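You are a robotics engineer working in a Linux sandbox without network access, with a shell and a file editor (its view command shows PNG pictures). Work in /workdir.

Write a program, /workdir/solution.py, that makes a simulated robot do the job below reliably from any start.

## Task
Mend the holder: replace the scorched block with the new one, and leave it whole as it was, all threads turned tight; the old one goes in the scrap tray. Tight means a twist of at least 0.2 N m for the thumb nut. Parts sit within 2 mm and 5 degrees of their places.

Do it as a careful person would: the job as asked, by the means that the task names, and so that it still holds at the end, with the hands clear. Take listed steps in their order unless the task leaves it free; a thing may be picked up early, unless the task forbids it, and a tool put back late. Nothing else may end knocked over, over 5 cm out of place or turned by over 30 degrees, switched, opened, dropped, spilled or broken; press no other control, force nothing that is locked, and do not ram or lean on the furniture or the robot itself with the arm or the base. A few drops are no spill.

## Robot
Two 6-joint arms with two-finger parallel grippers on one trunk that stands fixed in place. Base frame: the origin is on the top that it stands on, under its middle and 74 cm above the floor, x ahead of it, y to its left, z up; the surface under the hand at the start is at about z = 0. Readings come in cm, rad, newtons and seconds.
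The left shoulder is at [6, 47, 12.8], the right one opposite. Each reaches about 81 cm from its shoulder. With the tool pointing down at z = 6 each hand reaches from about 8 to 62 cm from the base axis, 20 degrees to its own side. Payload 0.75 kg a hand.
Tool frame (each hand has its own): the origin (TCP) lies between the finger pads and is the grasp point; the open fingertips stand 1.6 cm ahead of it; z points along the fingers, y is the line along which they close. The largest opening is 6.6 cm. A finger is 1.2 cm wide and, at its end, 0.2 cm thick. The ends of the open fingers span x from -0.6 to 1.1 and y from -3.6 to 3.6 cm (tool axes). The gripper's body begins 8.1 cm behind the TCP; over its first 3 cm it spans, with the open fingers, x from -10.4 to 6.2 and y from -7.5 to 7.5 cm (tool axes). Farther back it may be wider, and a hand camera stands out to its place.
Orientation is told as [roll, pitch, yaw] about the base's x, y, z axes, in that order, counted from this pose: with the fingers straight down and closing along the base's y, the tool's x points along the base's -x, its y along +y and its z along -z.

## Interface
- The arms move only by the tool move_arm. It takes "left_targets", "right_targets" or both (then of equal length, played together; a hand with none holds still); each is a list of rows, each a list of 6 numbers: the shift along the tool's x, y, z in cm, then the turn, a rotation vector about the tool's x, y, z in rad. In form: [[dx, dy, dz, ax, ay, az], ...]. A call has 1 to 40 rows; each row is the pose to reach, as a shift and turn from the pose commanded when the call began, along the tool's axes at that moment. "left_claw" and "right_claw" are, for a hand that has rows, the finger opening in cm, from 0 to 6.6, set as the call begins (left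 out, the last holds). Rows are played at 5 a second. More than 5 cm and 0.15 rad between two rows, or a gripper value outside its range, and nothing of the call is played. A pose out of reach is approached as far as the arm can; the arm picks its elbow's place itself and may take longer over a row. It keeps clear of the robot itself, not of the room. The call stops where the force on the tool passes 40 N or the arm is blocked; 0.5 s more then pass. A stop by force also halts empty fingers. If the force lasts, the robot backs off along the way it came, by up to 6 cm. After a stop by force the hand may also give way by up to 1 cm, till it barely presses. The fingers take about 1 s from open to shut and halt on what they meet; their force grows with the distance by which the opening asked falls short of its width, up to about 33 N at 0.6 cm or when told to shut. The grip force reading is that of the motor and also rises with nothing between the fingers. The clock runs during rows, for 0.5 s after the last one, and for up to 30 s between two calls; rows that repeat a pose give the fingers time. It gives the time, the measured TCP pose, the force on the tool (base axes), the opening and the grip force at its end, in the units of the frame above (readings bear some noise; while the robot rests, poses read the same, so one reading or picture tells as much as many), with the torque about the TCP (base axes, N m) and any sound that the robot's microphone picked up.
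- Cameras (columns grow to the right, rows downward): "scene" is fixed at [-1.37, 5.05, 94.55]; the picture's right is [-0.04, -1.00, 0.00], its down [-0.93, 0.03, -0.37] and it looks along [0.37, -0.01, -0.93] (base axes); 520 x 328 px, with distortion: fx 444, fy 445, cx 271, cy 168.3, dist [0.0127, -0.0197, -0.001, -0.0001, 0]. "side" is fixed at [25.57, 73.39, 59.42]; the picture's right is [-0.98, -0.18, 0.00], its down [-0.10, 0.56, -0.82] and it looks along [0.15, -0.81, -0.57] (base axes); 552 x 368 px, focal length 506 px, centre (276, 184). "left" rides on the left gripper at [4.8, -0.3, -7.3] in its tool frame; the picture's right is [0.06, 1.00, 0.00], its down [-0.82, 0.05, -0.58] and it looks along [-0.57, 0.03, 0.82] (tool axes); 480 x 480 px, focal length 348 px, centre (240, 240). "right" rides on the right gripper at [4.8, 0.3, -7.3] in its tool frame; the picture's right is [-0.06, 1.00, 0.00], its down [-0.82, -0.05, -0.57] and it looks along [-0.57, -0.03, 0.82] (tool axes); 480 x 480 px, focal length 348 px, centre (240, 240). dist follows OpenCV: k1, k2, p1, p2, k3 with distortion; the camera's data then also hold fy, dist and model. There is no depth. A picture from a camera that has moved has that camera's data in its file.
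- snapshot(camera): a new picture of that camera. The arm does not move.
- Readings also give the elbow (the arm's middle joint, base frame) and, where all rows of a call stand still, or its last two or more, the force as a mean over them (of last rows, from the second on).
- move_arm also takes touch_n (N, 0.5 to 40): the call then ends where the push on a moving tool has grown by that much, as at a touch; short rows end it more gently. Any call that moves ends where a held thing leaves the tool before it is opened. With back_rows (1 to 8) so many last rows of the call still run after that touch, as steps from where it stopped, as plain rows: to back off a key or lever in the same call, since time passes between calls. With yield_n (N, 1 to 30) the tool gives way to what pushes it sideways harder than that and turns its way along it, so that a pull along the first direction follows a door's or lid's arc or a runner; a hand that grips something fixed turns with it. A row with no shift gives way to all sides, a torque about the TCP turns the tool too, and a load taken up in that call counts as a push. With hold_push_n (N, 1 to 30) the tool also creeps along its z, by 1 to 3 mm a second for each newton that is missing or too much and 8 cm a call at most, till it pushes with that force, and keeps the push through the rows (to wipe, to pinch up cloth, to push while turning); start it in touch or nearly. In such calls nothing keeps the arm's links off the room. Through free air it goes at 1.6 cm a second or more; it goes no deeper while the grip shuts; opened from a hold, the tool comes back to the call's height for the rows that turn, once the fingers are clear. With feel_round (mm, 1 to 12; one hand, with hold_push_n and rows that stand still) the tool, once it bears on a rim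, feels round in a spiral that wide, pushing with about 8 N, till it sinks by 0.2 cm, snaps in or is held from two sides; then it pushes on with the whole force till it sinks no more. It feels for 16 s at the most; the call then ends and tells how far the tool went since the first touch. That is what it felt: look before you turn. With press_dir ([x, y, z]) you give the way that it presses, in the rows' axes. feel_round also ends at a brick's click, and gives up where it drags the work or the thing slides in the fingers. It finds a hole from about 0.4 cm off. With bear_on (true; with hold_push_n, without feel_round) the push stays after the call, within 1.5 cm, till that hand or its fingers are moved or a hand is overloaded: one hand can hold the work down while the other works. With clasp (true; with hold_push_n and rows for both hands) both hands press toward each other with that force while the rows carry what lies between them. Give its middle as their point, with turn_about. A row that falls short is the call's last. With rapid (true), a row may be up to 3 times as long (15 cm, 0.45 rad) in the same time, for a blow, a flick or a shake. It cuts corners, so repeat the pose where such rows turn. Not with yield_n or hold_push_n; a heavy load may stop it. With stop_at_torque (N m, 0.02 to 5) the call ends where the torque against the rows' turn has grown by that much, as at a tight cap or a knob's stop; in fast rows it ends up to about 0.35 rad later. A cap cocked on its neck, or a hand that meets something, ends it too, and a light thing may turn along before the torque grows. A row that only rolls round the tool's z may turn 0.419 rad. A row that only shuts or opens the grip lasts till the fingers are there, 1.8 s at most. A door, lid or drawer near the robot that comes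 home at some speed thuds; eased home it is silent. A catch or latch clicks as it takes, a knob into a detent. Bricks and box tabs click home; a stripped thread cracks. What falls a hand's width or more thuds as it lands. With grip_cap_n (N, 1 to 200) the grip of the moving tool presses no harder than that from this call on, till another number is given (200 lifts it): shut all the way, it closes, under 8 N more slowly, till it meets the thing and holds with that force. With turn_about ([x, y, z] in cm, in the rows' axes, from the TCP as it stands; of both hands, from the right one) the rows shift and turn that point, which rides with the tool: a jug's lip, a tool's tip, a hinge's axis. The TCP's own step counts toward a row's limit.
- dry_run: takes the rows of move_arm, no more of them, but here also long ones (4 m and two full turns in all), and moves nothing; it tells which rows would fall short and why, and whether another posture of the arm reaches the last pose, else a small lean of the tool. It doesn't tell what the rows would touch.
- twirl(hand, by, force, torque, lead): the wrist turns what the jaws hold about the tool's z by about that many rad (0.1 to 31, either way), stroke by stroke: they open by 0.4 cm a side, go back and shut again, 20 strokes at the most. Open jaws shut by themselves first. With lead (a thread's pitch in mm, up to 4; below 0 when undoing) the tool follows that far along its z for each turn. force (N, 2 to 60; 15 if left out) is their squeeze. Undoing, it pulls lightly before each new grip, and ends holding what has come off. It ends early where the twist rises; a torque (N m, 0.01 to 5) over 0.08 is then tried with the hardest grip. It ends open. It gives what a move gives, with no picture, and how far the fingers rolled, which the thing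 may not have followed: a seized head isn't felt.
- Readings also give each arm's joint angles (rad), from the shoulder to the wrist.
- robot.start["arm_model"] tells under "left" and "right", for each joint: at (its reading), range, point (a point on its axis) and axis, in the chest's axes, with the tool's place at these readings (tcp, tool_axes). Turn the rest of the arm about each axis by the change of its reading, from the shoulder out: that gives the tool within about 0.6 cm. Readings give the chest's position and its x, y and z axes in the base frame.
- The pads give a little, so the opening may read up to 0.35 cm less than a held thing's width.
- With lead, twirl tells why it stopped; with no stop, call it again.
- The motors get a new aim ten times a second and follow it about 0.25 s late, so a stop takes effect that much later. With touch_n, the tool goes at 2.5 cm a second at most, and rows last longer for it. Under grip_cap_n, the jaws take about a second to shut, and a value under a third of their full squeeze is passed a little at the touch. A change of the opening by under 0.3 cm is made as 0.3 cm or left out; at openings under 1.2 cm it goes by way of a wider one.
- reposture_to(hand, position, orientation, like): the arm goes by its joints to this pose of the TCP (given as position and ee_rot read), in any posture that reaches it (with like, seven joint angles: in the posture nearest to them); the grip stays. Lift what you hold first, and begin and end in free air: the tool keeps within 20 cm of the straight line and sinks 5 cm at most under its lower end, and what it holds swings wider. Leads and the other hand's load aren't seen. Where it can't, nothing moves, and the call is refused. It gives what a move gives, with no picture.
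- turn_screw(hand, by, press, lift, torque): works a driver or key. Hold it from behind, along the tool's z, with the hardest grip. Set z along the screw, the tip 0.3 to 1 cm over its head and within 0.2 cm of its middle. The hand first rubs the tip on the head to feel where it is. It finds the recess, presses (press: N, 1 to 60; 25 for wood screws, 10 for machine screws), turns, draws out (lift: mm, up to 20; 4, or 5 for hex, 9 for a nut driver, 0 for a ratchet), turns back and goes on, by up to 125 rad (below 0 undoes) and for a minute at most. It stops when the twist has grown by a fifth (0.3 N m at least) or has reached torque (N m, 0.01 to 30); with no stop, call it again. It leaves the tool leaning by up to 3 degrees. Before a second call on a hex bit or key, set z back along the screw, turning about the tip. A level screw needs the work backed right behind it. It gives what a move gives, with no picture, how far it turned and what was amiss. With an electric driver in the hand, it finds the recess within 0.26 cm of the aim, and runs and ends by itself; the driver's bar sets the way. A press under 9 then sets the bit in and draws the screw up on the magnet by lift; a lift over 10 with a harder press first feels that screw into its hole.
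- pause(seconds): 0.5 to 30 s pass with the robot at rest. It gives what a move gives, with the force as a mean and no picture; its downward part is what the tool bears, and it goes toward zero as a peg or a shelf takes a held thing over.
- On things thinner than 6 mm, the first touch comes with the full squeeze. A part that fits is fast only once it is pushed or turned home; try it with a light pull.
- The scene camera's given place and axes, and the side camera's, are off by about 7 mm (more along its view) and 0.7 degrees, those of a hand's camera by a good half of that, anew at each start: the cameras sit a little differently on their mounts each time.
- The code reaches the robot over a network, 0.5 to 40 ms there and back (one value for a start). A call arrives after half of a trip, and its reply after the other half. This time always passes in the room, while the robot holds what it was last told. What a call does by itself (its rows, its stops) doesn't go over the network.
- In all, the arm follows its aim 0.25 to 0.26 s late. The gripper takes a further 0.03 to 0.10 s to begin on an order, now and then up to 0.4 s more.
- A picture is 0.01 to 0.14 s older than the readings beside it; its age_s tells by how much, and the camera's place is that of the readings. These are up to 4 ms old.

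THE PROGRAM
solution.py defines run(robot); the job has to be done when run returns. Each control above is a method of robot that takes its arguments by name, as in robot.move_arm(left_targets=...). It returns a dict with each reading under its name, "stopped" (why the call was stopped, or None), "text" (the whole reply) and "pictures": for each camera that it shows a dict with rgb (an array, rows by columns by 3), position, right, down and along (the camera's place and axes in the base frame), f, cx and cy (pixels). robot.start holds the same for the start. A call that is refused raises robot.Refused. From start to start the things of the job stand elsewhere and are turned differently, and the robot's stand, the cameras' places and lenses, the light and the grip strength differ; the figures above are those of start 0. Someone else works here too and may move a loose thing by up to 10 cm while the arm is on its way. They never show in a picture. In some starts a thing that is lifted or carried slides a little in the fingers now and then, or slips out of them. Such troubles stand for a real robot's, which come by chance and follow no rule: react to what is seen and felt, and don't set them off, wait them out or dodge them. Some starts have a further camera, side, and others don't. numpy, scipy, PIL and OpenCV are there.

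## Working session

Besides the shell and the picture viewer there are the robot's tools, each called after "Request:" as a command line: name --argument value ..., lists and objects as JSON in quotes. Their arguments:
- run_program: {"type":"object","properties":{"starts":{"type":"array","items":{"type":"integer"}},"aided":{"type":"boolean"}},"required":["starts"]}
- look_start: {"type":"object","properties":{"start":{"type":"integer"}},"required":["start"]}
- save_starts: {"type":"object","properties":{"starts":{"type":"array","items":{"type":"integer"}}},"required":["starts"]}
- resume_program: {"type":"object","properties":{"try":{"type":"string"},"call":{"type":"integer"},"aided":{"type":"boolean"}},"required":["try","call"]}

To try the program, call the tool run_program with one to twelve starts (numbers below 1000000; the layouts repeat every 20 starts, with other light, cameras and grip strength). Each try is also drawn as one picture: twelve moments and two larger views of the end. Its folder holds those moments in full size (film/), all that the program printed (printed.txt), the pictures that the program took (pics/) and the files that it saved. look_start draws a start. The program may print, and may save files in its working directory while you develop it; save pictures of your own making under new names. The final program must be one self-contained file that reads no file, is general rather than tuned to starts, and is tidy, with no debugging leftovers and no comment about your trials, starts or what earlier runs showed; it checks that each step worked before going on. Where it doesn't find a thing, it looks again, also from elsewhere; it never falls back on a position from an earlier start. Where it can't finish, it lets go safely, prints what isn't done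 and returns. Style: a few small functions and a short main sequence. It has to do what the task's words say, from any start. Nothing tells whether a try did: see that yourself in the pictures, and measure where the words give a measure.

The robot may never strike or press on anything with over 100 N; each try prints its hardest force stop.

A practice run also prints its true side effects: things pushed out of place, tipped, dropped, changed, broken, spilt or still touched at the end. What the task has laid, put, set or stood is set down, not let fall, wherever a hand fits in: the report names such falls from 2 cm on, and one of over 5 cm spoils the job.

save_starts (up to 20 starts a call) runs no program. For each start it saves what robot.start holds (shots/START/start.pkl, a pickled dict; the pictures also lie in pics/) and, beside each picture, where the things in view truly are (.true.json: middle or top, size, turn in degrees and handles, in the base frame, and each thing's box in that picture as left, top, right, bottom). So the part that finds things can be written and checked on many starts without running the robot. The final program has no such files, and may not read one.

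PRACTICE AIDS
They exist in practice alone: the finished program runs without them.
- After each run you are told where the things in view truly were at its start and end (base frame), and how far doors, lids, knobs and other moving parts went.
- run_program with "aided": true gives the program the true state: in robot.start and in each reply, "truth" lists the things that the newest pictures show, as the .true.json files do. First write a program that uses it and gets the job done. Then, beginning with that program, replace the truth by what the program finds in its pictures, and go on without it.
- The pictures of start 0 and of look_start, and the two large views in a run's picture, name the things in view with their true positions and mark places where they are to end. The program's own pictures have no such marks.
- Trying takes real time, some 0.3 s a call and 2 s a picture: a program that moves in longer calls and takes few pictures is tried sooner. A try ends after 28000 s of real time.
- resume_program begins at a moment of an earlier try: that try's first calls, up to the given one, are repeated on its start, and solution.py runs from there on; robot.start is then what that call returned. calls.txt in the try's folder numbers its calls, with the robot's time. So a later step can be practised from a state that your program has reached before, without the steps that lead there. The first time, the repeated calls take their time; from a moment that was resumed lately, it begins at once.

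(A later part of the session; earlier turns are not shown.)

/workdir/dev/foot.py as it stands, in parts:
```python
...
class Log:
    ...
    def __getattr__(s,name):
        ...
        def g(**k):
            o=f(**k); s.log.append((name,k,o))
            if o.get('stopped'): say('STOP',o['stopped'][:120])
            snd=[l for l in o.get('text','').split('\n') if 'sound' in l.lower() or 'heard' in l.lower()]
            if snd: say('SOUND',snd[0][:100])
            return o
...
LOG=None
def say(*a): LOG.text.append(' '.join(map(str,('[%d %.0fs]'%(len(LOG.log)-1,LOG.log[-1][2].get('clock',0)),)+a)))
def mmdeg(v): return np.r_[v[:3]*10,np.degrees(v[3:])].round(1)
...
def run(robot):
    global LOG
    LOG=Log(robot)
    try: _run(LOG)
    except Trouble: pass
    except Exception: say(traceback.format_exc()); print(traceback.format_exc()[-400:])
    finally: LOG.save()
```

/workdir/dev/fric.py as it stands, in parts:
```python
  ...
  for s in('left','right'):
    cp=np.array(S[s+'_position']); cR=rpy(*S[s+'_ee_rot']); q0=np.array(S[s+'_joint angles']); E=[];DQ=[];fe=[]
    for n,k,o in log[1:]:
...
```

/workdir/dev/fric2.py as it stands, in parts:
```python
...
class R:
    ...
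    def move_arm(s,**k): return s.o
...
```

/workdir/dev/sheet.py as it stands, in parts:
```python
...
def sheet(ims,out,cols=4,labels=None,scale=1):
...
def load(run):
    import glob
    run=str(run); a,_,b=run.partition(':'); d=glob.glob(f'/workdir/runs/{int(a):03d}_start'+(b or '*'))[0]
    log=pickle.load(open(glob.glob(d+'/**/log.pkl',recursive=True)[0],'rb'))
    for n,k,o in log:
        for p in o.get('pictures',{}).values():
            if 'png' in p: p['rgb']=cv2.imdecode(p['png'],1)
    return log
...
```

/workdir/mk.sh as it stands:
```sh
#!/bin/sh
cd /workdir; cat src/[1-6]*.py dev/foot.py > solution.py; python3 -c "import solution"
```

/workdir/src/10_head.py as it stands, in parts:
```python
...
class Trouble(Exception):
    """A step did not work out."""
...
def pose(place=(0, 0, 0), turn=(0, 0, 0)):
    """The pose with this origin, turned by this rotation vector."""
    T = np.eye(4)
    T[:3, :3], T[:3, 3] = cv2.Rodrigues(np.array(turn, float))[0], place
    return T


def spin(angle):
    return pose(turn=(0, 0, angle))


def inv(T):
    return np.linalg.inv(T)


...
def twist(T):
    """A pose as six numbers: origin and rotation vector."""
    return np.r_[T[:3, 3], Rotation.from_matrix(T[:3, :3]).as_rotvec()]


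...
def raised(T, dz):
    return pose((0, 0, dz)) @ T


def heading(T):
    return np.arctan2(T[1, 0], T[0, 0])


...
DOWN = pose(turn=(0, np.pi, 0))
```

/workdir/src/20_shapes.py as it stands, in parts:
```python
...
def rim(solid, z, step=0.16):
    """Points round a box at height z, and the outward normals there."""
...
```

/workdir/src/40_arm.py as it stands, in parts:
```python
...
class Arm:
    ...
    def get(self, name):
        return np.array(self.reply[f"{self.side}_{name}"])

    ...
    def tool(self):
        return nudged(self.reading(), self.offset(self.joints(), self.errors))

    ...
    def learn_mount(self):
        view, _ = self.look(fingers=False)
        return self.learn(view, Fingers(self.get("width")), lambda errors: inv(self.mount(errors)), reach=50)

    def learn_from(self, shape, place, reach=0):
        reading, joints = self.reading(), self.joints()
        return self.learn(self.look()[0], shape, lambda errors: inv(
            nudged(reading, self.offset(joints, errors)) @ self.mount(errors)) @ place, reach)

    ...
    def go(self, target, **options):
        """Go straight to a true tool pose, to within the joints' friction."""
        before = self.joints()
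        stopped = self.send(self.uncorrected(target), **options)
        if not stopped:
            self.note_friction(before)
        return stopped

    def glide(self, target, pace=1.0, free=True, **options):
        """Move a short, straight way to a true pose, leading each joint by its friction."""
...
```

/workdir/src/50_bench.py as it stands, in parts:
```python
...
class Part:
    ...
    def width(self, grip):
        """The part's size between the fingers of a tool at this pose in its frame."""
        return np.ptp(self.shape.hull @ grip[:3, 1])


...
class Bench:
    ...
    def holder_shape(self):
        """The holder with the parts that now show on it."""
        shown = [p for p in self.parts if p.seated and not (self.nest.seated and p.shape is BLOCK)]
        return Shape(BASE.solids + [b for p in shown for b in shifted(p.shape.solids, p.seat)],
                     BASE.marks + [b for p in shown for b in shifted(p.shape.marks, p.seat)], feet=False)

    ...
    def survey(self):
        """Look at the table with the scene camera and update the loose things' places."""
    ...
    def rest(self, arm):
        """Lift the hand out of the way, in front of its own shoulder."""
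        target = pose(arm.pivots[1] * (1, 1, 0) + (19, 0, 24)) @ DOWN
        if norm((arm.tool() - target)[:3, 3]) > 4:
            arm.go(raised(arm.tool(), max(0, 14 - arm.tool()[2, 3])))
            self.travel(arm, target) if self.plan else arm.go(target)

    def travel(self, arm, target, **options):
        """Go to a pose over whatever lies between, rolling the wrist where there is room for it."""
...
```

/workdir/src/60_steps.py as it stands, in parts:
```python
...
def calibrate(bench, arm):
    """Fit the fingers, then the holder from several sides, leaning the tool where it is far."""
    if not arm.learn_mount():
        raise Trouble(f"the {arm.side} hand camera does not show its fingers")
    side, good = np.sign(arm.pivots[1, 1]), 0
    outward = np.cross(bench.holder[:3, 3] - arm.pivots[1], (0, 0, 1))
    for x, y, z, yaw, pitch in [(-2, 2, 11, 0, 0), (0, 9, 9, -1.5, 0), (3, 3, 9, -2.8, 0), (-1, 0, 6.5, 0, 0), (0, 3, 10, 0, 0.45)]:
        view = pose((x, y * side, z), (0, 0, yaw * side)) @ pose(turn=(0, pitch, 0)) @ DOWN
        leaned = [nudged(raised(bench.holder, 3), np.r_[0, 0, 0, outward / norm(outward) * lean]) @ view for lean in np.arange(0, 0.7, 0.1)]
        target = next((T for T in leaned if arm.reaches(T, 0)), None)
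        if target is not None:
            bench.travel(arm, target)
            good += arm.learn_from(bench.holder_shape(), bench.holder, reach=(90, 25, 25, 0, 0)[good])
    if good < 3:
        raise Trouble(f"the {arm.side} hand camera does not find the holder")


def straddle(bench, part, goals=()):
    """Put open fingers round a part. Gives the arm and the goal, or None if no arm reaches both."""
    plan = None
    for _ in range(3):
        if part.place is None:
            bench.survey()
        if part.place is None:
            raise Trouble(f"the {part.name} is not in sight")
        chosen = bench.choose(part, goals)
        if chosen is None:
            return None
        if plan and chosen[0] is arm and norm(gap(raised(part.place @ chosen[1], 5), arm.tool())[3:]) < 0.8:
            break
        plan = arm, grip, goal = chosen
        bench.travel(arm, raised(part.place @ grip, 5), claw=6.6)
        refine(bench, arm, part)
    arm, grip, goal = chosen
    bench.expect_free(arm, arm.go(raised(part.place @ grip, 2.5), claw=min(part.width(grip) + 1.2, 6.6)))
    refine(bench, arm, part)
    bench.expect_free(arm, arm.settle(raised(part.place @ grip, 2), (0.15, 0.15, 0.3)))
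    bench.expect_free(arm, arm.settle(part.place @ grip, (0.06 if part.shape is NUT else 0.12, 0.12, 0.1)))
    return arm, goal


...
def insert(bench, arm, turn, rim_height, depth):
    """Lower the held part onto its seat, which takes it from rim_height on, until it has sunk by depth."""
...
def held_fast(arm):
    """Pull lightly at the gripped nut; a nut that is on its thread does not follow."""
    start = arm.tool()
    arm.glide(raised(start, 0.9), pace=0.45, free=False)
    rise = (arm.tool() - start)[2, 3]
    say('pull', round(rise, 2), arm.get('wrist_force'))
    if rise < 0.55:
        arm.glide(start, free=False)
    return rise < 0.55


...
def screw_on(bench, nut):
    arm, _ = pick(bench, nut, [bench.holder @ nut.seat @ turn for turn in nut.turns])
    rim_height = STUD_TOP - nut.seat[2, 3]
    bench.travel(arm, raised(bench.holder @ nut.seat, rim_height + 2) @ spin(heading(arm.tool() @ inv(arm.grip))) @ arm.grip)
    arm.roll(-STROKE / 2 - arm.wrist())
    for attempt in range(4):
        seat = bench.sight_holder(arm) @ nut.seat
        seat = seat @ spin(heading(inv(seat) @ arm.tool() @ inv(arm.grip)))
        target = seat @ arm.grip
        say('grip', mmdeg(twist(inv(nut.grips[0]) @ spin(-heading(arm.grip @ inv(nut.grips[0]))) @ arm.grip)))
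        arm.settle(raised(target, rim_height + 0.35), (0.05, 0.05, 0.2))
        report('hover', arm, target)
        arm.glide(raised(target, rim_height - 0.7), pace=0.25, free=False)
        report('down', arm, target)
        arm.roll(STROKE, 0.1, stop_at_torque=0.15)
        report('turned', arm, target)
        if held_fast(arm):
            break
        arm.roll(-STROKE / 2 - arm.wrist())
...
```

Request:
run_program --starts '[20,27,30]' --aided true

```text
start 20: the program ran to its end; ended at 269 s after 188 calls; force stops 0; side effects: none; picture: runs/010_start20/film.png
truly, at the start (base frame, cm): block middle [38.4, 3.7, 1.7], turned -133.0 degrees; connector nest middle [29.5, 10.0, 4.2], turned -90.0 degrees; thumb nut middle [29.5, 16.4, 4.6], turned -90.0 degrees; thumb nut middle [29.5, 3.6, 4.6], turned -90.0 degrees; scorched block middle [29.5, 10.0, 3.1], turned -90.0 degrees; scrap tray top [32.6, -14.4, 0.4], turned -105.0 degrees; scrap tray middle [32.6, -14.4, 1.4], turned -105.0 degrees; test holder leaflet middle [63.0, 9.6, 13.3], turned -101.0 degrees; parts bin middle [37.0, 66.0, 5.0], turned -88.0 degrees; parts bin middle [37.0, -47.0, 5.0], turned -92.0 degrees
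truly, at the end (base frame, cm): block middle [38.4, 3.7, 1.7], turned -133.0 degrees; connector nest middle [29.5, 10.1, 4.2], turned -90.0 degrees; thumb nut middle [39.0, 15.9, 0.8], turned -168.0 degrees; thumb nut middle [19.5, 4.6, 0.8], turned -176.0 degrees; scorched block middle [29.5, 10.0, 3.1], turned -90.0 degrees; scrap tray top [32.6, -14.4, 0.4], turned -105.0 degrees; parts bin middle [37.0, -47.0, 5.0], turned -92.0 degrees; scrap tray middle [32.6, -14.4, 1.4], turned -105.0 degrees; test holder leaflet middle [63.0, 9.6, 13.3], turned -101.0 degrees
[188] the fingers missed the nest

start 27: the program ran to its end; ended at 8 s after 6 calls; force stops 0; side effects: none; picture: runs/010_start27/film.png
truly, at the start (base frame, cm): block middle [35.9, -10.7, 1.7], turned 126.0 degrees; connector nest middle [29.5, 0.0, 4.2], turned -90.0 degrees; thumb nut middle [29.5, 6.4, 4.6], turned -90.0 degrees; thumb nut middle [29.5, -6.4, 4.6], turned -90.0 degrees; scorched block middle [29.5, 0.0, 3.1], turned -90.0 degrees; scrap tray top [15.7, -13.1, 0.4], turned 40.0 degrees; test holder leaflet middle [58.8, 1.8, 13.3], turned -105.0 degrees; scrap tray middle [15.7, -13.1, 1.4], turned 40.0 degrees; parts bin middle [37.0, -57.0, 5.0], turned -92.0 degrees
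truly, at the end (base frame, cm): block middle [35.9, -10.7, 1.7], turned 126.0 degrees; connector nest middle [29.5, 0.0, 4.2], turned -90.0 degrees; thumb nut middle [29.5, 6.4, 4.6], turned -90.0 degrees; thumb nut middle [29.5, -6.4, 4.6], turned -90.0 degrees; scorched block middle [29.5, 0.0, 3.1], turned -90.0 degrees; scrap tray top [15.7, -13.1, 0.4], turned 40.0 degrees; parts bin middle [37.0, 56.0, 5.0], turned -88.0 degrees; parts bin middle [37.0, -57.0, 5.0], turned -92.0 degrees; scrap tray middle [15.7, -13.1, 1.4], turned 40.0 degrees
[6] the right hand camera does not show its fingers

start 30: the program ran to its end; ended at 279 s after 189 calls; force stops 0; side effects: none; picture: runs/010_start30/film.png
truly, at the start (base frame, cm): block middle [22.3, 12.2, 1.7], turned -73.0 degrees; connector nest middle [24.5, 0.0, 4.2], turned -90.0 degrees; thumb nut middle [24.5, 6.4, 4.6], turned -90.0 degrees; thumb nut middle [24.5, -6.4, 4.6], turned -90.0 degrees; scorched block middle [24.5, 0.0, 3.1], turned -90.0 degrees; scrap tray top [21.8, -26.9, 0.4], turned -77.0 degrees; test holder leaflet middle [55.9, 11.0, 13.3], turned -94.0 degrees; scrap tray middle [21.8, -26.9, 1.4], turned -77.0 degrees
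truly, at the end (base frame, cm): block middle [22.3, 12.2, 1.7], turned -73.0 degrees; connector nest middle [24.5, 0.0, 4.2], turned -90.0 degrees; thumb nut middle [33.7, 7.4, 0.8], turned -173.0 degrees; thumb nut middle [34.2, -6.9, 0.8], turned -173.0 degrees; scorched block middle [24.5, 0.0, 3.1], turned -90.0 degrees; scrap tray top [21.8, -26.9, 0.4], turned -77.0 degrees; parts bin middle [32.0, -57.0, 5.0], turned -92.0 degrees; scrap tray middle [21.8, -26.9, 1.4], turned -77.0 degrees; test holder leaflet middle [55.9, 11.0, 13.3], turned -94.0 degrees; harness clip middle [58.9, -54.6, 1.2], turned -20.0 degrees; parts bin middle [61.0, -57.0, 5.0], turned -88.0 degrees; harness clip middle [61.1, -59.8, 1.2], turned 10.0 degrees
[189] the fingers missed the nest
```

```bash
cd /workdir && cat runs/010_start20/trace.txt | cut -c1-130; tail -4 runs/010_start27/trace.txt; python3 - <<'E'
import sys; sys.path.insert(0,'/workdir/dev')
from sheet import *
log=load('10:20'); print([(o.get('left_width'),o.get('left_grip_force')) for n,k,o in log[-4:]])
print([(i,n,round(o.get('clock',0)),len(k.get('left_targets',k.get('right_targets',[])))) for i,(n,k,o) in enumerate(log[:12])])
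sheet([load('10:27')[-1][2]['pictures']['right']['rgb']],'view/a.png',1,None,.6)
E
```

```text
[0 0s] > survey
[5 0s] > calibrate right
[6 0s]  fit Fingers 0.47 [ 0.3 -0.4 -0.3  0.2 -0.3 -0.1]
[8 0s]  fit Shape 0.88 [-1.4  2.7  4.6  3.4  0.5  1.2]
[11 0s]  fit Shape 0.89 [ 0.8  0.3  0.2  0.8 -0.9 -0.2]
[13 0s]  fit Shape 0.84 [-0.4  0.5  0.   0.6  0.3  0.3]
[16 0s]  fit Shape 0.73 [-0.   1.  -0.9  0.  -0.1 -0. ]
[20 0s]  fit Shape 0.94 [-0.  -1.   0.2  0.2 -0.1  0.2]
[20 0s] > calibrate left
[21 0s]  fit Fingers 0.9 [-0.6  0.6  3.3 -0.9  0.2 -0. ]
[27 0s]  fit Shape 0.87 [-0.9  1.6  2.1  1.9  0.7  0.1]
[30 0s]  fit Shape 0.93 [-0.  -0.3 -1.1  0.8  0.5  0.9]
[33 0s]  fit Shape 0.76 [-0.9  0.5 -0.2  0.1  0.2 -0.2]
[36 0s]  fit Shape 0.85 [-0.8 -0.  -0.5  0.3  0.   0.1]
[38 0s]  fit Shape 0.91 [-0.7  0.2  0.9 -0.3  0.1 -0.3]
[38 0s] > unscrew thumb nut
[38 0s] > straddle thumb nut
[40 0s]  fit Shape 0.9 [ 2.1 -0.5  0.1  0.1 -0.3  0. ]
[42 0s]  fit Shape 0.85 [ 1.6  0.6 -0.3  0.2 -0.1  0. ]
[80 120s] pull 0.38 [ -0.6  -0.6 -16.3]
[88 133s] pull 0.18 [  1.5  -2.1 -14.7]
[96 146s] pull 0.57 [ 0.1 -0.9 -2.3]
[98 0s]  fit nut 0.85 [ 1.6 -0.   1.6 -0.4 -2.4 -0. ]
[98 0s] > set_down left
[102 0s]  fit nut 0.8 [ 0.1 -0.  -0.7 -0.   2.6  0. ]
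[105 154s] STOP stopped in row 5 (left hand): the force on the tool changed by as much as was asked; the commanded pose now lies o
[108 157s] > unscrew thumb nut
[108 157s] > straddle thumb nut
[112 0s]  fit Shape 0.93 [-0.9  0.5 -0.4  0.1  0.2  0.1]
[114 0s]  fit Shape 0.92 [-0.9  0.7  0.   0.   0.3  0.1]
[143 214s] pull 0.27 [  1.6  -1.8 -17.3]
[151 226s] pull 0.19 [  2.8  -4.  -16.3]
[160 240s] pull 0.62 [-0.6  0.5 -2.3]
[162 0s]  fit nut 0.71 [ 0.4  0.  -0.3  0.  -2.4  0. ]
[162 0s] > set_down left
[166 0s]  fit nut 0.76 [ 0.2 -0.1 -0.6 -0.1  2.6 -0. ]
[169 248s] STOP stopped in row 7 (left hand): the force on the tool changed by as much as was asked; the commanded pose now lies o
[172 252s] > pick nest
[172 252s] > straddle nest
[177 0s]  fit Shape 0.87 [0.7 0.4 0.3 0.  0.  0.1]
[179 0s]  fit Shape 0.85 [ 0.8  0.4 -1.3  0.1  0.   0. ]
[188 269s] TROUBLE the fingers missed the nest
[0 0s] > survey
[5 0s] > calibrate right
[6 0s]  fit Fingers 0.41 [ 0.1 -1.  -0.4  0.3 -0.3 -0.1]
[6 0s] TROUBLE the right hand camera does not show its fingers
[(6.59, 0.0), (5.14, 33.0), (6.59, 0.1), (6.59, 0.0)]
[(0, 'start', 0, 0), (1, 'move_arm', 1, 1), (2, 'move_arm', 4, 9), (3, 'move_arm', 4, 1), (4, 'move_arm', 8, 14), (5, 'snapshot', 0, 0), (6, 'snapshot', 0, 0), (7, 'move_arm', 12, 19), (8, 'snapshot', 0, 0), (9, 'move_arm', 15, 4), (10, 'move_arm', 16, 3), (11, 'snapshot', 0, 0)]
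```

View /workdir/runs/010_start27/pics/006_right.png

```text
The path /workdir/runs/010_start27/pics/006_right.png does not exist. Please provide a valid path.
```

```bash
cd /workdir && cat > dev/fits.py <<'E'
import sys,glob; sys.path.insert(0,'/workdir/dev')
from sheet import *
def notes(run):
    a,_,b=run.partition(':'); return pickle.load(open(glob.glob(f'/workdir/runs/{int(a):03d}_start'+(b or '*'))[0]+'/notes.pkl','rb'))
def overlay(rgb,px,size=300,pad=15):
    px=px[(px>-30).all(1)&(px<510).all(1)]
    lo,hi=(px.min(0)-pad,px.max(0)+pad) if len(px) else (np.zeros(2),np.full(2,480)); k=size/max(hi-lo)
    im=cv2.warpAffine(rgb,np.array([[k,0,-lo[0]*k],[0,k,-lo[1]*k]]),(size,size),flags=cv2.INTER_CUBIC if k>1 else cv2.INTER_AREA)
    for q in np.int32(np.round((px-lo)*k)): im[max(q[1],0):max(q[1]+2,0),max(q[0],0):max(q[0]+2,0)]=(255,0,0) if rgb[...,0].mean()<1.3*rgb[...,1].mean() else (0,255,0)
    return im
if __name__=='__main__':
    ims=[];lab=[]
    for arg in sys.argv[1:]:   # RUN:START/call,call[/name]
        run,calls,*name=arg.split('/'); log=load(run); N=notes(run)
        for c in map(int,calls.split(',')):
            rgb=list(log[c][2]['pictures'].values())[0]['rgb']; F=[n for n in N if n[0]=='fit' and n[1]==c and (not name or n[6]==name[0])]
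            if not F or name==['raw']: ims.append(cv2.resize(rgb,(300,300),interpolation=cv2.INTER_AREA)); lab.append(c)
            for n in F[-2:]: ims.append(overlay(rgb,n[2])); lab.append('%d %.2f'%(c,n[3]))
    sheet(ims,'/workdir/view/a.png',min(4,len(ims)),lab)
E
python3 dev/fits.py 10:20/98,102,162,166 10:30/$(grep 'fit nut' runs/010_start30/trace.txt | sed 's/^\[\([0-9]*\).*/\1/' | paste -sd,); grep 'fit nut\|pull\|Fingers' runs/010_start30/trace.txt
```

```text
[6 0s]  fit Fingers 0.91 [ 0.9  0.1 -2.7 -0.2  0.6 -0.2]
[21 0s]  fit Fingers 0.92 [-0.6  0.3  2.3 -0.1  0.7 -0.2]
[81 125s] pull 0.1 [  0.8   2.7 -16.2]
[88 136s] pull 0.18 [  1.8   2.7 -15.8]
[97 150s] pull 0.79 [-0.3 -0.1 -2.4]
[99 0s]  fit nut 0.82 [ 1.6 -0.2 -1.  -0.6  0.5  0. ]
[103 0s]  fit nut 0.8 [ 0.2  0.  -0.1  0.2 -0.2  0. ]
[147 227s] pull 0.01 [  2.1  -3.8 -13.6]
[154 239s] pull 0.06 [  2.2  -3.1 -15. ]
[162 252s] pull 0.67 [ 0.   0.3 -3.1]
[164 0s]  fit nut 0.76 [ 0.3  0.  -0.1  0.5 -1.4  0. ]
[168 0s]  fit nut 0.8 [ 0.5 -0.1 -0.5 -0.  -0.6 -0. ]
```

View /workdir/view/a.png

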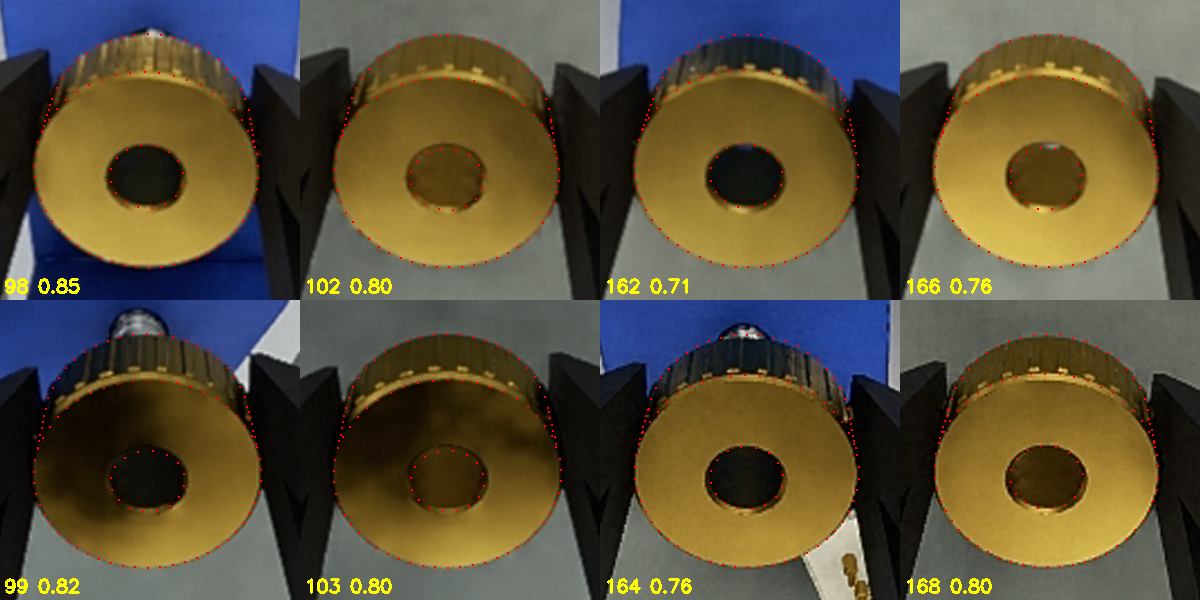

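```bash
cd /workdir && python3 - <<'E'
def sub(f,a,b,n=1):
    s=open(f).read(); assert a in s,(f,a); open(f,'w').write(s.replace(a,b) if n==0 else s.replace(a,b,n))
sub('src/50_bench.py','''        return np.ptp(self.shape.hull @ grip[:3, 1])''','''        return np.ptp(rim(self.shape.solids[-1], 0)[0] @ grip[:3, 1])''')
sub('src/60_steps.py','''    if not arm.learn_mount():
        raise Trouble(f"the {arm.side} hand camera does not show its fingers")
    side, good = np.sign(arm.pivots[1, 1]), 0
''','''    side, fingers, good = np.sign(arm.pivots[1, 1]), 0, 0
''')
sub('src/60_steps.py','''            good += arm.learn_from(bench.holder_shape(), bench.holder, reach=(90, 25, 25, 0, 0)[good])
    if good < 3:''','''            fingers += fingers < 2 and arm.learn_mount()
            good += arm.learn_from(bench.holder_shape(), bench.holder, reach=(90, 25, 25, 0, 0)[good])
    if good < 3 or not fingers:''')
sub('src/60_steps.py','''    start = arm.tool()
    arm.glide(raised(start, 0.9), pace=0.45, free=False)
    rise = (arm.tool() - start)[2, 3]
    say('pull', round(rise, 2), arm.get('wrist_force'))
    if rise < 0.55:
        arm.glide(start, free=False)
    return rise < 0.55''','''    start = arm.tool()
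    arm.glide(raised(start, 0.9), pace=0.45, free=False)
    fast = (arm.tool() - start)[2, 3] + 0.03 * arm.get("wrist_force")[2] < 0.2
    say('pull', round((arm.tool() - start)[2, 3], 2), arm.get('wrist_force'))
    if fast:
        arm.glide(start, free=False)
    return fast''')
sub('src/60_steps.py','''        seat = seat @ spin(heading(inv(seat) @ arm.tool() @ inv(arm.grip)))
        target = seat @ arm.grip
        say('grip', mmdeg(twist(inv(nut.grips[0]) @ spin(-heading(arm.grip @ inv(nut.grips[0]))) @ arm.grip)))
''','''        target = seat @ spin(heading(inv(seat) @ arm.tool() @ DOWN)) @ DOWN @ pose(-inv(arm.grip)[:3, 3])
        say('grip', inv(arm.grip)[:3, 3], np.degrees(inv(arm.grip)[:2, 2]))
''')
sub('src/60_steps.py','''            arm.go(raised(arm.tool(), max(0, 14 - arm.tool()[2, 3])))
''' if 0 else "    bench.survey()\n    for arm in bench.arms[::-1]","    bench.survey()\n    for arm in bench.arms[::-1]")
sub('src/50_bench.py','''            arm.go(raised(arm.tool(), max(0, 14 - arm.tool()[2, 3])))
            self.travel(arm, target) if self.plan else arm.go(target)''','''            if arm.tool()[2, 3] < 12:
                arm.go(raised(arm.tool(), 14 - arm.tool()[2, 3]))
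            self.travel(arm, target) if self.plan else arm.go(target)''')
sub('dev/foot.py','''def say(*a): LOG.text.append(' '.join(map(str,('[%d %.0fs]'%(len(LOG.log)-1,LOG.log[-1][2].get('clock',0)),)+a)))''','''def say(*a): LOG.text.append(' '.join(map(str,('[%d]'%(len(LOG.log)-1),)+a)))''')
sub('dev/foot.py',"say('STOP',o['stopped'][:120])","say('STOP',o['stopped'].split(';')[0].replace('stopped in ','').replace('the force on the tool changed by as much as was asked','touch'))")
E
./mk.sh
```

```text
(no output)
```

Request:
run_program --starts '[20,27,30]' --aided true

```text
start 20: the program ran to its end; ended at 476 s after 375 calls; force stops 0; side effects: th block is still touched; picture: runs/011_start20/film.png
truly, at the start (base frame, cm): block middle [38.4, 3.7, 1.7], turned -133.0 degrees; connector nest middle [29.5, 10.0, 4.2], turned -90.0 degrees; thumb nut middle [29.5, 16.4, 4.6], turned -90.0 degrees; thumb nut middle [29.5, 3.6, 4.6], turned -90.0 degrees; scorched block middle [29.5, 10.0, 3.1], turned -90.0 degrees; scrap tray top [32.6, -14.4, 0.4], turned -105.0 degrees; scrap tray middle [32.6, -14.4, 1.4], turned -105.0 degrees; test holder leaflet middle [63.0, 9.6, 13.3], turned -101.0 degrees; parts bin middle [37.0, 66.0, 5.0], turned -88.0 degrees; parts bin middle [37.0, -47.0, 5.0], turned -92.0 degrees
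truly, at the end (base frame, cm): block middle [29.9, 10.3, 4.2], turned -91.0 degrees; connector nest middle [19.0, 17.3, 1.8], turned -89.0 degrees; thumb nut middle [38.8, 16.1, 0.8], turned -173.0 degrees; thumb nut middle [19.9, 3.1, 0.8], turned -171.0 degrees; scorched block middle [32.7, -14.4, 2.1], turned -105.0 degrees; scrap tray top [32.6, -14.4, 0.4], turned -105.0 degrees; parts bin middle [37.0, -47.0, 5.0], turned -92.0 degrees; scrap tray middle [32.6, -14.4, 1.4], turned -105.0 degrees; test holder leaflet middle [63.0, 9.6, 13.3], turned -101.0 degrees
[375] the new block does not go onto its seat

start 27: the program ran to its end; ended at 674 s after 503 calls; force stops 0; side effects: none; picture: runs/011_start27/film.png
truly, at the start (base frame, cm): block middle [35.9, -10.7, 1.7], turned 126.0 degrees; connector nest middle [29.5, 0.0, 4.2], turned -90.0 degrees; thumb nut middle [29.5, 6.4, 4.6], turned -90.0 degrees; thumb nut middle [29.5, -6.4, 4.6], turned -90.0 degrees; scorched block middle [29.5, 0.0, 3.1], turned -90.0 degrees; scrap tray top [15.7, -13.1, 0.4], turned 40.0 degrees; test holder leaflet middle [58.8, 1.8, 13.3], turned -105.0 degrees; scrap tray middle [15.7, -13.1, 1.4], turned 40.0 degrees; parts bin middle [37.0, -57.0, 5.0], turned -92.0 degrees
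truly, at the end (base frame, cm): block middle [29.5, 0.0, 3.1], turned 90.0 degrees; connector nest middle [29.5, 0.0, 4.2], turned -90.0 degrees; thumb nut middle [29.5, 6.4, 4.6], turned 135.0 degrees; thumb nut middle [29.5, -6.4, 4.6], turned -10.0 degrees; scorched block middle [15.7, -12.7, 2.1], turned -50.0 degrees; scrap tray top [15.8, -13.1, 0.4], turned 40.0 degrees; parts bin middle [37.0, 56.0, 5.0], turned -88.0 degrees; parts bin middle [37.0, -57.0, 5.0], turned -92.0 degrees; scrap tray middle [15.8, -13.1, 1.4], turned 40.0 degrees

start 30: the program ran to its end; ended at 486 s after 374 calls; force stops 0; side effects: th block is still touched; picture: runs/011_start30/film.png
truly, at the start (base frame, cm): block middle [22.3, 12.2, 1.7], turned -73.0 degrees; connector nest middle [24.5, 0.0, 4.2], turned -90.0 degrees; thumb nut middle [24.5, 6.4, 4.6], turned -90.0 degrees; thumb nut middle [24.5, -6.4, 4.6], turned -90.0 degrees; scorched block middle [24.5, 0.0, 3.1], turned -90.0 degrees; scrap tray top [21.8, -26.9, 0.4], turned -77.0 degrees; test holder leaflet middle [55.9, 11.0, 13.3], turned -94.0 degrees; scrap tray middle [21.8, -26.9, 1.4], turned -77.0 degrees
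truly, at the end (base frame, cm): block middle [24.7, 0.0, 5.1], turned -91.0 degrees; connector nest middle [13.9, 9.8, 1.8], turned -91.0 degrees; thumb nut middle [33.9, 7.0, 0.8], turned -169.0 degrees; thumb nut middle [34.3, -6.6, 0.8], turned -170.0 degrees; scorched block middle [22.2, -27.6, 2.1], turned -77.0 degrees; scrap tray top [21.8, -26.9, 0.4], turned -77.0 degrees; parts bin middle [32.0, -57.0, 5.0], turned -92.0 degrees; scrap tray middle [21.8, -26.9, 1.4], turned -77.0 degrees; test holder leaflet middle [55.9, 11.0, 13.3], turned -94.0 degrees; harness clip middle [58.9, -54.6, 1.2], turned -20.0 degrees; parts bin middle [61.0, -57.0, 5.0], turned -88.0 degrees; harness clip middle [61.1, -59.8, 1.2], turned 10.0 degrees
[374] the new block does not go onto its seat
```

```bash
cd /workdir && sed -n '/fit_part new/,$p' runs/011_start27/trace.txt | cut -c1-150 | sed 's/  */ /g'; echo; sed -n '/> insert/,$p' runs/011_start20/trace.txt | head -24 | cut -c1-130| sed 's/  */ /g'; sed -n '/> insert/,$p' runs/011_start30/trace.txt | head -16 | cut -c1-130| sed 's/  */ /g'
```

```text
[236] > fit_part new block
[236] > pick new block
[236] > straddle new block
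[240] fit block 0.97 [ 0.3 -0.3 1.7 -0. 0.1 -2. ]
[240] share white 0.85
[242] fit block 0.93 [ 0.4 -0.8 1.8 -0. 0.1 0. ]
[242] share white 0.83
[251] fit block 0.94 [ 1.1 0.5 -0.4 -0. 1.1 0.5]
[251] > insert right
[255] fit block 0.93 [-0. -0. -0.4 -0.2 0.1 0.1]
[255] fit Shape 0.95 [ 1.1 -0.5 1.1 -0.2 0.1 0. ]
[259] STOP row 5 (right hand): touch
[259] push 0 0.08 [ 0.2 0.2 -9.2 -0.2 0. 0.1] [ 0.3 -1. -1.7]
[261] fit block 0.94 [-0. 0. -0.1 -0. 0. 0. ]
[261] fit Shape 0.97 [ 1.1 -0.4 1. -0.2 0.1 0.1]
[266] STOP row 9 (right hand): touch
[266] push 1 0.92 [ 0.3 -0.3 -0.8 -0.5 0.1 -0.2] [0.4 0.8 4.2]
[269] > fit_part nest
[269] > pick nest
[269] > straddle nest
[273] fit nest 0.9 [ 0.3 -0.4 1.7 -1. 0.4 0.4]
[273] share blue 0.92
[275] fit nest 0.84 [ 0.3 -0.3 1.5 -1. 0.4 0.1]
[275] share blue 0.92
[284] fit nest 0.75 [-0.7 -0.7 0.2 0.1 0.2 0.1]
[284] > insert right
[288] fit nest 0.77 [ 0.1 -0. 0.2 -0.1 0. 0. ]
[288] fit Shape 0.78 [ 1.9 -0.3 -0.2 -0.1 0.2 -0.2]
[291] STOP row 13 (right hand): touch
[291] push 0 1.79 [ 1.1 -1.3 -3.5 -0.8 0.1 -0.4] [1.7 2.9 3.7]
[292] push 0 1.82 [-0.6 -1.3 -3.2 -1. 0.5 -0.2] [-0.8 -3.6 3.5]
[293] push 0 1.81 [-0.1 -0. -3.3 -1. 0.6 -0.2] [-2.4 -8. 4.9]
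[295] fit nest 0.72 [-0.4 -0.1 -0.1 -0.2 0.8 -0. ]
[295] fit Shape 0.86 [ 1.9 0.5 0.1 -0. 0.1 -0.2]
[302] STOP row 12 (right hand): touch
[302] push 1 1.93 [ 0.3 -0.9 -2.1 -0.4 0.1 -0.2] [0.6 2.5 2.9]
[303] STOP row 4 (right hand): touch
[303] push 1 2.06 [-0.1 -0.3 -0.8 -0.6 0.4 -0.2] [ 0. -0.3 -2. ]
[306] > screw_on thumb nut
[306] > pick thumb nut
[306] > straddle thumb nut
[310] fit nut 0.8 [-0.5 0.3 2. -0. -0.1 -0.1]
[310] share brass 0.9
[312] fit nut 0.75 [-0.6 0.6 2.7 -0. -0.1 -0.1]
[312] share brass 0.88
[319] fit nut 0.79 [ 0.5 -2.1 -2.8 1.5 0.1 -0. ]
[322] fit nut 0.75 [ 0.4 -0.3 -0.3 -0.6 -0.8 0. ]
[322] fit Shape 0.78 [ 0.6 1.8 0.6 -0.5 0.2 -0. ]
[322] grip [-0.29 -0.08 2.36] [ 0.09 -1.07]
[328] hover [ 0.2 -0.4 10.4] [ 2.3 4.1 -1.2] [-0.03 0.04 0.03] wrist -2.57 2.55 [([29.6, -6.4, 5.7], -130.0, 1)]
[330] down [-1. -0. 6.2] [-0.5 -2.1 9.5] [-0.08 0.1 -0.04] wrist -2.57 2.55 [([29.5, -6.4, 5.3], -130.0, 0)]
[332] turned [-4.4 1.9 4.8] [-1.8 -1.3 6.1] [0.01 0.22 0.03] wrist 2.61 2.55 [([29.5, -6.4, 5.2], -66.0, 0)]
[333] pull 0.01 [ 3.4 5.7 -21. ]
[342] stroke [-4.5 2.6 2.2] [ 2.8 4.5 -4.1] [0. 0.01 0.07] wrist 2.59 2.55 [([29.5, -6.4, 5.1], 2.0, 0)]
[350] stroke [-4.3 0.5 0.7] [-2.1 -3.2 1.9] [0.01 0. 0.08] wrist 2.59 2.59 [([29.5, -6.4, 5.0], 65.0, 0)]
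[358] stroke [-4.3 -0.3 -0.3] [ 1.8 4. -0.6] [-0.01 -0.07 0.05] wrist 2.60 2.59 [([29.5, -6.4, 4.9], 128.0, 0)]
[367] stroke [-4.4 -0.1 -2.1] [-3.3 -4.1 0. ] [0. 0.03 0. ] wrist 2.60 2.59 [([29.5, -6.4, 4.8], -169.0, 0)]
[376] stroke [-4.4 3.7 -2. ] [-0.9 -1.7 0.5] [0. 0.21 0.02] wrist 2.61 2.52 [([29.5, -6.4, 4.7], -96.0, 0)]
[385] stroke [-4.2 1.7 -1. ] [-0.4 -0.1 -0.1] [ 0.01 -0.07 0.06] wrist 2.61 2.55 [([29.5, -6.4, 4.6], 38.0, 0)]
[392] STOP row 8 (right hand): the torque grew by the amount asked
[393] stroke [-5.4 -4.3 -3.9] [-1. -1.4 0.6] [-0.01 0. -0.28] wrist -0.13 2.59 [([29.5, -6.4, 4.6], -9.0, 0)]
[400] before [-4.5 -0.9 -3.9] [-0.2 -0.4 0.9] [-0.01 0.01 0.08] wrist -0.99 2.59 [([29.5, -6.4, 4.6], -9.0, 0)]
[401] STOP row 10 (right hand): the torque grew by the amount asked
[402] tight [-4.5 -0.6 -4.2] [-0.6 -1. 0.5] [-0.02 0.04 -0.23] wrist -0.74 2.59 [([29.5, -6.4, 4.6], -10.0, 0)]
[403] STOP row 3 (right hand): the torque grew by the amount asked
[404] tight [-4.4 -0.9 -4.1] [-0.3 -0.2 1.5] [-0.02 0.04 -0.19] wrist -0.71 2.59 [([29.5, -6.4, 4.6], -10.0, 0)]
[406] > screw_on thumb nut
[406] > pick thumb nut
[406] > straddle thumb nut
[410] fit nut 0.78 [ 1.1 0.3 0.8 -0. 0.1 0.1]
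[410] share brass 0.91
[412] fit nut 0.77 [ 0.6 -0.1 2.4 0. 0. -0.1]
[412] share brass 0.89
[421] fit nut 0.74 [-0.8 1. -2.5 -0.1 -1.3 -0. ]
[426] fit nut 0.74 [-0.5 0.1 -0.6 0.1 0.7 -0. ]
[426] fit Shape 0.85 [ 0.6 0.6 0.2 -0. 0.3 0.2]
[426] grip [-0.24 -0.02 2.19] [-0.14 -0.18]
[432] hover [-0.5 0.1 10.2] [ 1.4 -3.4 -1.6] [-0.01 -0.02 -0.01] wrist -2.60 2.55 [([29.5, 6.3, 5.7], 9.0, 1)]
[434] down [-0.5 0. 6. ] [0. 0.7 8.9] [0.14 0.09 0.04] wrist -2.59 2.55 [([29.5, 6.4, 5.3], 10.0, 0)]
[436] turned [1.7 1.3 4.5] [-0.7 0.4 5. ] [0.2 0.03 0.03] wrist 2.60 2.55 [([29.5, 6.4, 5.2], 73.0, 0)]
[437] pull 0.0 [ 3.3 -6.8 -22. ]
[446] stroke [-0.3 2.4 2.8] [-2. 3.4 -0.2] [0.06 0. 0.07] wrist 2.60 2.59 [([29.5, 6.4, 5.1], 136.0, 0)]
[455] stroke [-1.9 3.2 2. ] [-1. 0.9 3.6] [0.03 0.09 0.07] wrist 2.60 2.55 [([29.5, 6.4, 5.0], -162.0, 0)]
[464] stroke [-1. 2.7 0.7] [ 1.3 -2.2 0.4] [0.09 0.04 0.05] wrist 2.60 2.59 [([29.5, 6.4, 4.9], -99.0, 0)]
[473] stroke [1. 1.4 0.9] [ 0.2 -3.5 0.3] [0.06 0.04 0.06] wrist 2.61 2.55 [([29.5, 6.4, 4.8], -35.0, 0)]
[481] stroke [0.2 2. 0.2] [-0.3 -0.3 1. ] [ 0.11 -0.01 0.07] wrist 2.59 2.59 [([29.5, 6.4, 4.7], 29.0, 0)]
[488] STOP row 13 (left hand): the torque grew by the amount asked
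[489] stroke [-0. 2.2 -0.7] [ 0.1 -0.3 -0.2] [-0.01 -0.05 -0.26] wrist 2.08 2.59 [([29.5, 6.4, 4.6], 135.0, 0)]
[493] before [-0.1 2.1 -0.6] [ 0.5 1.5 -0.2] [-0.11 -0.02 -0.14] wrist -1.00 2.55 [([29.5, 6.4, 4.6], 135.0, 0)]
[494] STOP row 3 (left hand): the torque grew by the amount asked
[495] tight [-0.4 2.1 -0.7] [-0.3 0.1 0.8] [-0.07 -0.02 -0.14] wrist -0.98 2.55 [([29.5, 6.4, 4.6], 135.0, 0)]
[496] STOP row 3 (left hand): the torque grew by the amount asked
[497] tight [-0.5 2.1 -0.7] [-0.9 0.2 0.3] [-0.01 -0.1 -0.13] wrist -0.97 2.55 [([29.5, 6.4, 4.6], 135.0, 0)]
[499] > survey

[260] > insert left
[264] fit block 0.68 [ 0.1 -0. -0.2 0.7 -2.5 0.4]
[264] fit Shape 0.9 [ 0. 0.2 0.1 0. -0.1 0.1]
[269] STOP row 5 (left hand): touch
[269] push 0 -0.01 [ -0.5 1. -10.1 0.3 0.1 0.1] [-0.8 1.6 3.3]
[271] fit block 0.68 [-0.4 -0.3 1.5 0.4 -0.4 0.1]
[271] fit Shape 0.9 [-0. -0.1 0.2 0. -0.1 0. ]
[275] STOP row 7 (left hand): touch
[275] push 1 0.7 [ 0.8 0.1 -3. 0.4 -0.3 -0.1] [0.1 0.8 5. ]
[276] STOP row 4 (left hand): touch
[276] push 1 0.7 [-0.1 -0.2 -3. 0.7 0. -0.2] [ 0.3 -0.1 4. ]
[277] STOP row 3 (left hand): touch
[277] push 1 0.69 [ 0.1 -0.2 -3.1 1. 0.2 -0.3] [1.2 0.1 2.4]
[279] fit block 0.72 [ 0.3 0.2 -0.4 0.4 -0.5 -0.1]
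[279] fit Shape 0.92 [-0.1 0.4 -0. 0.1 -0. 0. ]
[283] STOP row 5 (left hand): touch
[283] push 2 -0.1 [ 0.2 -0.3 -11. -0. -0.2 -0.1] [-0.7 0.8 0. ]
[285] fit block 0.74 [-0.5 -0.2 1. -0.2 0.3 0.2]
[285] fit Shape 0.9 [ 0. 0.2 0.5 0.1 -0.1 0. ]
[289] STOP row 8 (left hand): touch
[289] push 3 0.67 [ 1.2 0.7 -3.3 0.7 0.1 0. ] [-0.9 0.3 4.4]
[290] STOP row 3 (left hand): touch
[290] push 3 0.67 [-0. 0.2 -3.3 0.9 0.1 -0.1] [ 0. -0.2 4.4]
[291] STOP row 3 (left hand): touch
[250] > insert left
[254] fit block 0.91 [ 0.1 0.5 -0.1 4.1 -0.1 0.2]
[254] fit Shape 0.95 [-0.1 0.7 -0.1 0. 0. -0.1]
[263] STOP row 8 (left hand): touch
[263] push 0 0.78 [-0.3 0. -2.2 -0.4 0.2 0.1] [-0.6 -0.3 2.7]
[264] STOP row 4 (left hand): touch
[264] push 0 0.78 [ 0. 0. -2.2 -0.4 0.1 0.2] [-0.9 0. 3.6]
[265] STOP row 3 (left hand): touch
[265] push 0 0.78 [-0. -0. -2.2 -0.2 0.2 0.2] [-0.2 0.3 2.3]
[267] fit block 0.9 [ 0. 0.1 -0. 0.3 -0.2 0.1]
[267] fit Shape 0.99 [ 0.2 0.6 0.2 0.2 0. -0. ]
[270] STOP row 6 (left hand): touch
[270] push 1 0.17 [ 0.2 -1. -8.3 -0. 0.1 0. ] [-0.4 1.1 -1.3]
[272] fit block 0.86 [-0.1 -0.1 0.1 -0.3 0.4 -0.2]
[272] fit Shape 0.96 [ 0.1 0.5 0.2 0.1 0. -0. ]
[276] STOP row 6 (left hand): touch
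```

```bash
cd /workdir && cat > dev/calls.py <<'E'
import sys; sys.path.insert(0,'/workdir/dev')
from sheet import *
np.set_printoptions(precision=2,suppress=True,linewidth=200)
log=load(sys.argv[1])
for i in range(int(sys.argv[2]),min(len(log),int(sys.argv[3])+1)):
    n,k,o=log[i]
    if n=='snapshot': print(i,'snap',k['camera']); continue
    s=k.get('hand') or ('left' if 'left_targets' in k else 'right'); r=k.get(s+'_targets',[[0]*6])
    opt={a.replace(s+'_',''):b for a,b in k.items() if 'targets' not in a and a!='hand'}
    print(i,s[0],len(r),np.array(r[-1]),opt or '','P',o[s+'_position'],'j6',o[s+'_joint angles'][6],'F',o[s+'_wrist_force'],'Tz',o[s+'_wrist_torque'][2],'w',o[s+'_width'],(o['stopped'] or '')[11:60])
E
python3 dev/calls.py 11:27 376 404 | sed 's/  */ /g;s/, /,/g'; python3 - <<'E'
import sys; sys.path.insert(0,'/workdir/dev')
from sheet import *
log=load('11:27'); print(log[392][2]['stopped'])
print([(o['left_wrist_torque'][2],o['right_wrist_torque'][2]) for n,k,o in log if n=='move_arm' and (k.get('left_targets') or k['right_targets'])[-1][5]<-5.1 and abs((k.get('left_targets') or k['right_targets'])[-1][2])>.05])
E
```

```text
376 snap right
377 r 1 [0. 0. 0. 0. 0. 0.] {'grip_cap_n': 200,'claw': 3.6} P [29.62,-6.12,6.52] j6 2.618 F [-0.5,-1.4,-0.3] Tz 0.1 w 3.59 
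378 r 14 [ 0. 0. 0. 0. 0. -5.22] P [29.75,-6.13,6.43] j6 -2.587 F [-1.1,-0.6,-0.4] Tz 0.0 w 3.59 
379 r 2 [-0.29 0.58 -0.44 -0. 0. 0. ] {'touch_n': 12} P [29.77,-6.75,6.21] j6 -2.597 F [2.3,3.7,-0.9] Tz -0.02 w 3.59 
380 r 2 [ 0.2 -0.8 -0.24 0.01 0.01 0.01] {'touch_n': 12} P [29.8,-6.34,6.71] j6 -2.587 F [-0.1,-0.4,-0.1] Tz 0.02 w 3.59 
381 r 2 [-0.21 0.68 0.64 -0.01 -0.01 -0.01] {'touch_n': 12} P [29.68,-6.66,6.26] j6 -2.594 F [1.8,2.2,0.3] Tz -0.07 w 3.59 
382 r 2 [ 0.47 -0.33 -0.7 0.01 0.01 0.02] {'touch_n': 12} P [29.79,-6.41,6.72] j6 -2.587 F [-1.7,-2.5,-1.1] Tz 0.06 w 3.59 
383 r 1 [0. 0. 0. 0. 0. 0.] {'grip_cap_n': 25,'claw': 0.0} P [29.98,-6.47,6.71] j6 -2.587 F [0.7,-0.8,-1.0] Tz 0.07 w 2.55 
384 r 13 [0. 0. 0.1 0. 0. 5.2] {'stop_at_torque': 0.15} P [29.66,-6.28,6.62] j6 2.606 F [-0.4,-0.1,-0.1] Tz 0.06 w 2.55 
385 snap right
386 r 1 [0. 0. 0. 0. 0. 0.] {'grip_cap_n': 200,'claw': 3.6} P [29.94,-6.34,6.78] j6 2.613 F [-0.4,-1.1,-0.4] Tz 0.0 w 3.55 
387 r 14 [ 0. 0. 0. 0. 0. -5.21] P [29.86,-6.19,6.77] j6 -2.581 F [0.7,2.1,1.1] Tz 0.0 w 3.55 
388 r 2 [-0.4 0.37 1.11 -0.02 -0.02 0.01] {'touch_n': 12} P [29.78,-6.49,6.24] j6 -2.587 F [0.3,1.1,1.1] Tz 0.03 w 3.55 
389 r 2 [ 0.33 -0.26 -1.05 0.01 0.01 0.02] {'touch_n': 12} P [29.76,-6.57,6.47] j6 -2.573 F [-0.6,-1.6,-0.8] Tz 0.02 w 3.55 
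390 r 2 [-0.46 -0.1 0.47 -0.01 -0. -0.03] {'touch_n': 12} P [29.77,-6.49,6.39] j6 -2.581 F [1.6,2.3,0.4] Tz -0.07 w 3.55 
391 r 1 [0. 0. 0. 0. 0. 0.] {'grip_cap_n': 25,'claw': 0.0} P [29.8,-6.52,6.39] j6 -2.583 F [0.5,1.1,-0.6] Tz -0.05 w 2.55 
392 r 13 [0. 0. 0.1 0. 0. 5.2] {'stop_at_torque': 0.15} P [29.54,-6.88,6.33] j6 -0.126 F [-1.0,-1.4,0.6] Tz -0.28 w 2.59 row 8 (right hand): the torque grew by the amount
393 snap right
394 r 1 [0. 0. 0. 0. 0. 0.] {'grip_cap_n': 200,'claw': 3.6} P [29.54,-6.87,6.33] j6 -0.14 F [-0.7,-0.9,-0.4] Tz -0.03 w 3.59 
395 r 3 [ 0. 0. 0. 0. 0. -0.86] P [29.57,-6.76,6.33] j6 -0.99 F [0.1,0.5,0.1] Tz -0.08 w 3.59 
396 r 2 [ 0.26 -0.57 0.17 0. -0.01 -0. ] {'touch_n': 12} P [30.01,-6.86,6.35] j6 -1.014 F [-1.5,-2.4,0.1] Tz 0.01 w 3.59 
397 r 2 [-0.67 0.35 -0.27 0.02 -0. 0.01] {'touch_n': 12} P [29.81,-6.39,6.35] j6 -0.997 F [1.0,1.2,0.2] Tz 0.03 w 3.59 
398 r 2 [ 0.29 0.01 -0. -0.01 0. 0.01] {'touch_n': 12} P [29.79,-6.45,6.33] j6 -0.995 F [0.6,0.8,-0.6] Tz 0.05 w 3.59 
399 r 1 [0. 0. 0. 0. 0. 0.] {'grip_cap_n': 25,'claw': 0.0} P [29.63,-6.54,6.33] j6 -0.99 F [-0.2,-0.4,0.9] Tz 0.08 w 2.59 
400 snap right
401 r 20 [0. 0. 0. 0. 0. 0.6] {'stop_at_torque': 0.15} P [29.63,-6.51,6.3] j6 -0.737 F [-0.6,-1.0,0.5] Tz -0.23 w 2.59 row 10 (right hand): the torque grew by the amoun
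402 snap right
403 r 20 [0. 0. 0. 0. 0. 0.6] {'stop_at_torque': 0.15} P [29.64,-6.54,6.31] j6 -0.712 F [-0.3,-0.2,1.5] Tz -0.19 w 2.59 row 3 (right hand): the torque grew by the amount
404 snap right
stopped in row 8 (right hand): the torque grew by the amount asked; the commanded pose is now the measured one
[(0.02, -0.06), (0.02, -0.05), (0.07, -0.06), (0.04, -0.05), (0.01, -0.06), (-0.01, -0.09), (0.0, -0.05), (-0.09, -0.02), (-0.05, -0.04), (-0.08, -0.03), (-0.04, 0.01), (-0.05, -0.04), (-0.03, -0.01), (-0.05, 0.02)]
```

```bash
cd /workdir && cat > solution.py <<'E'
import numpy as np
def run(robot):
    def yaw():
        o=robot.snapshot(camera='right')
        return [t['yaw'] for t in o['truth'] if t['name']=='thumb nut' and abs(t['centre'][1]+6.4)<2]
    def show(tag,o,y=False): print(tag,'j6',o['right_joint angles'][6],'Tz',o['right_wrist_torque'][2],'w',o['right_width'],o['right_grip_force'],yaw() if y else '',(o['stopped'] or '')[:70])
    def roll(a,n=1,**k): return robot.move_arm(right_targets=[[0,0,0,0,0,a*(i+1)/n] for i in range(n)],**k)
    for i in range(6): show('+.02',roll(.02),i==5)
    show('pause',robot.pause(seconds=2))
    show('+.3',roll(.3,5),1)
    show('hard',roll(0,1,right_claw=0,grip_cap_n=200))
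    for i in range(3): show('+.04',roll(.04),i==2)
    show('+.3',roll(.3,5),1)
    show('pause',robot.pause(seconds=2))
    o=robot.twirl(hand='right',by=1,force=30,torque=0.4); show('twirl',o,1); print([l for l in o['text'].split('\n') if ':' not in l or len(l)>80])
E
```

```text
(no output)
```

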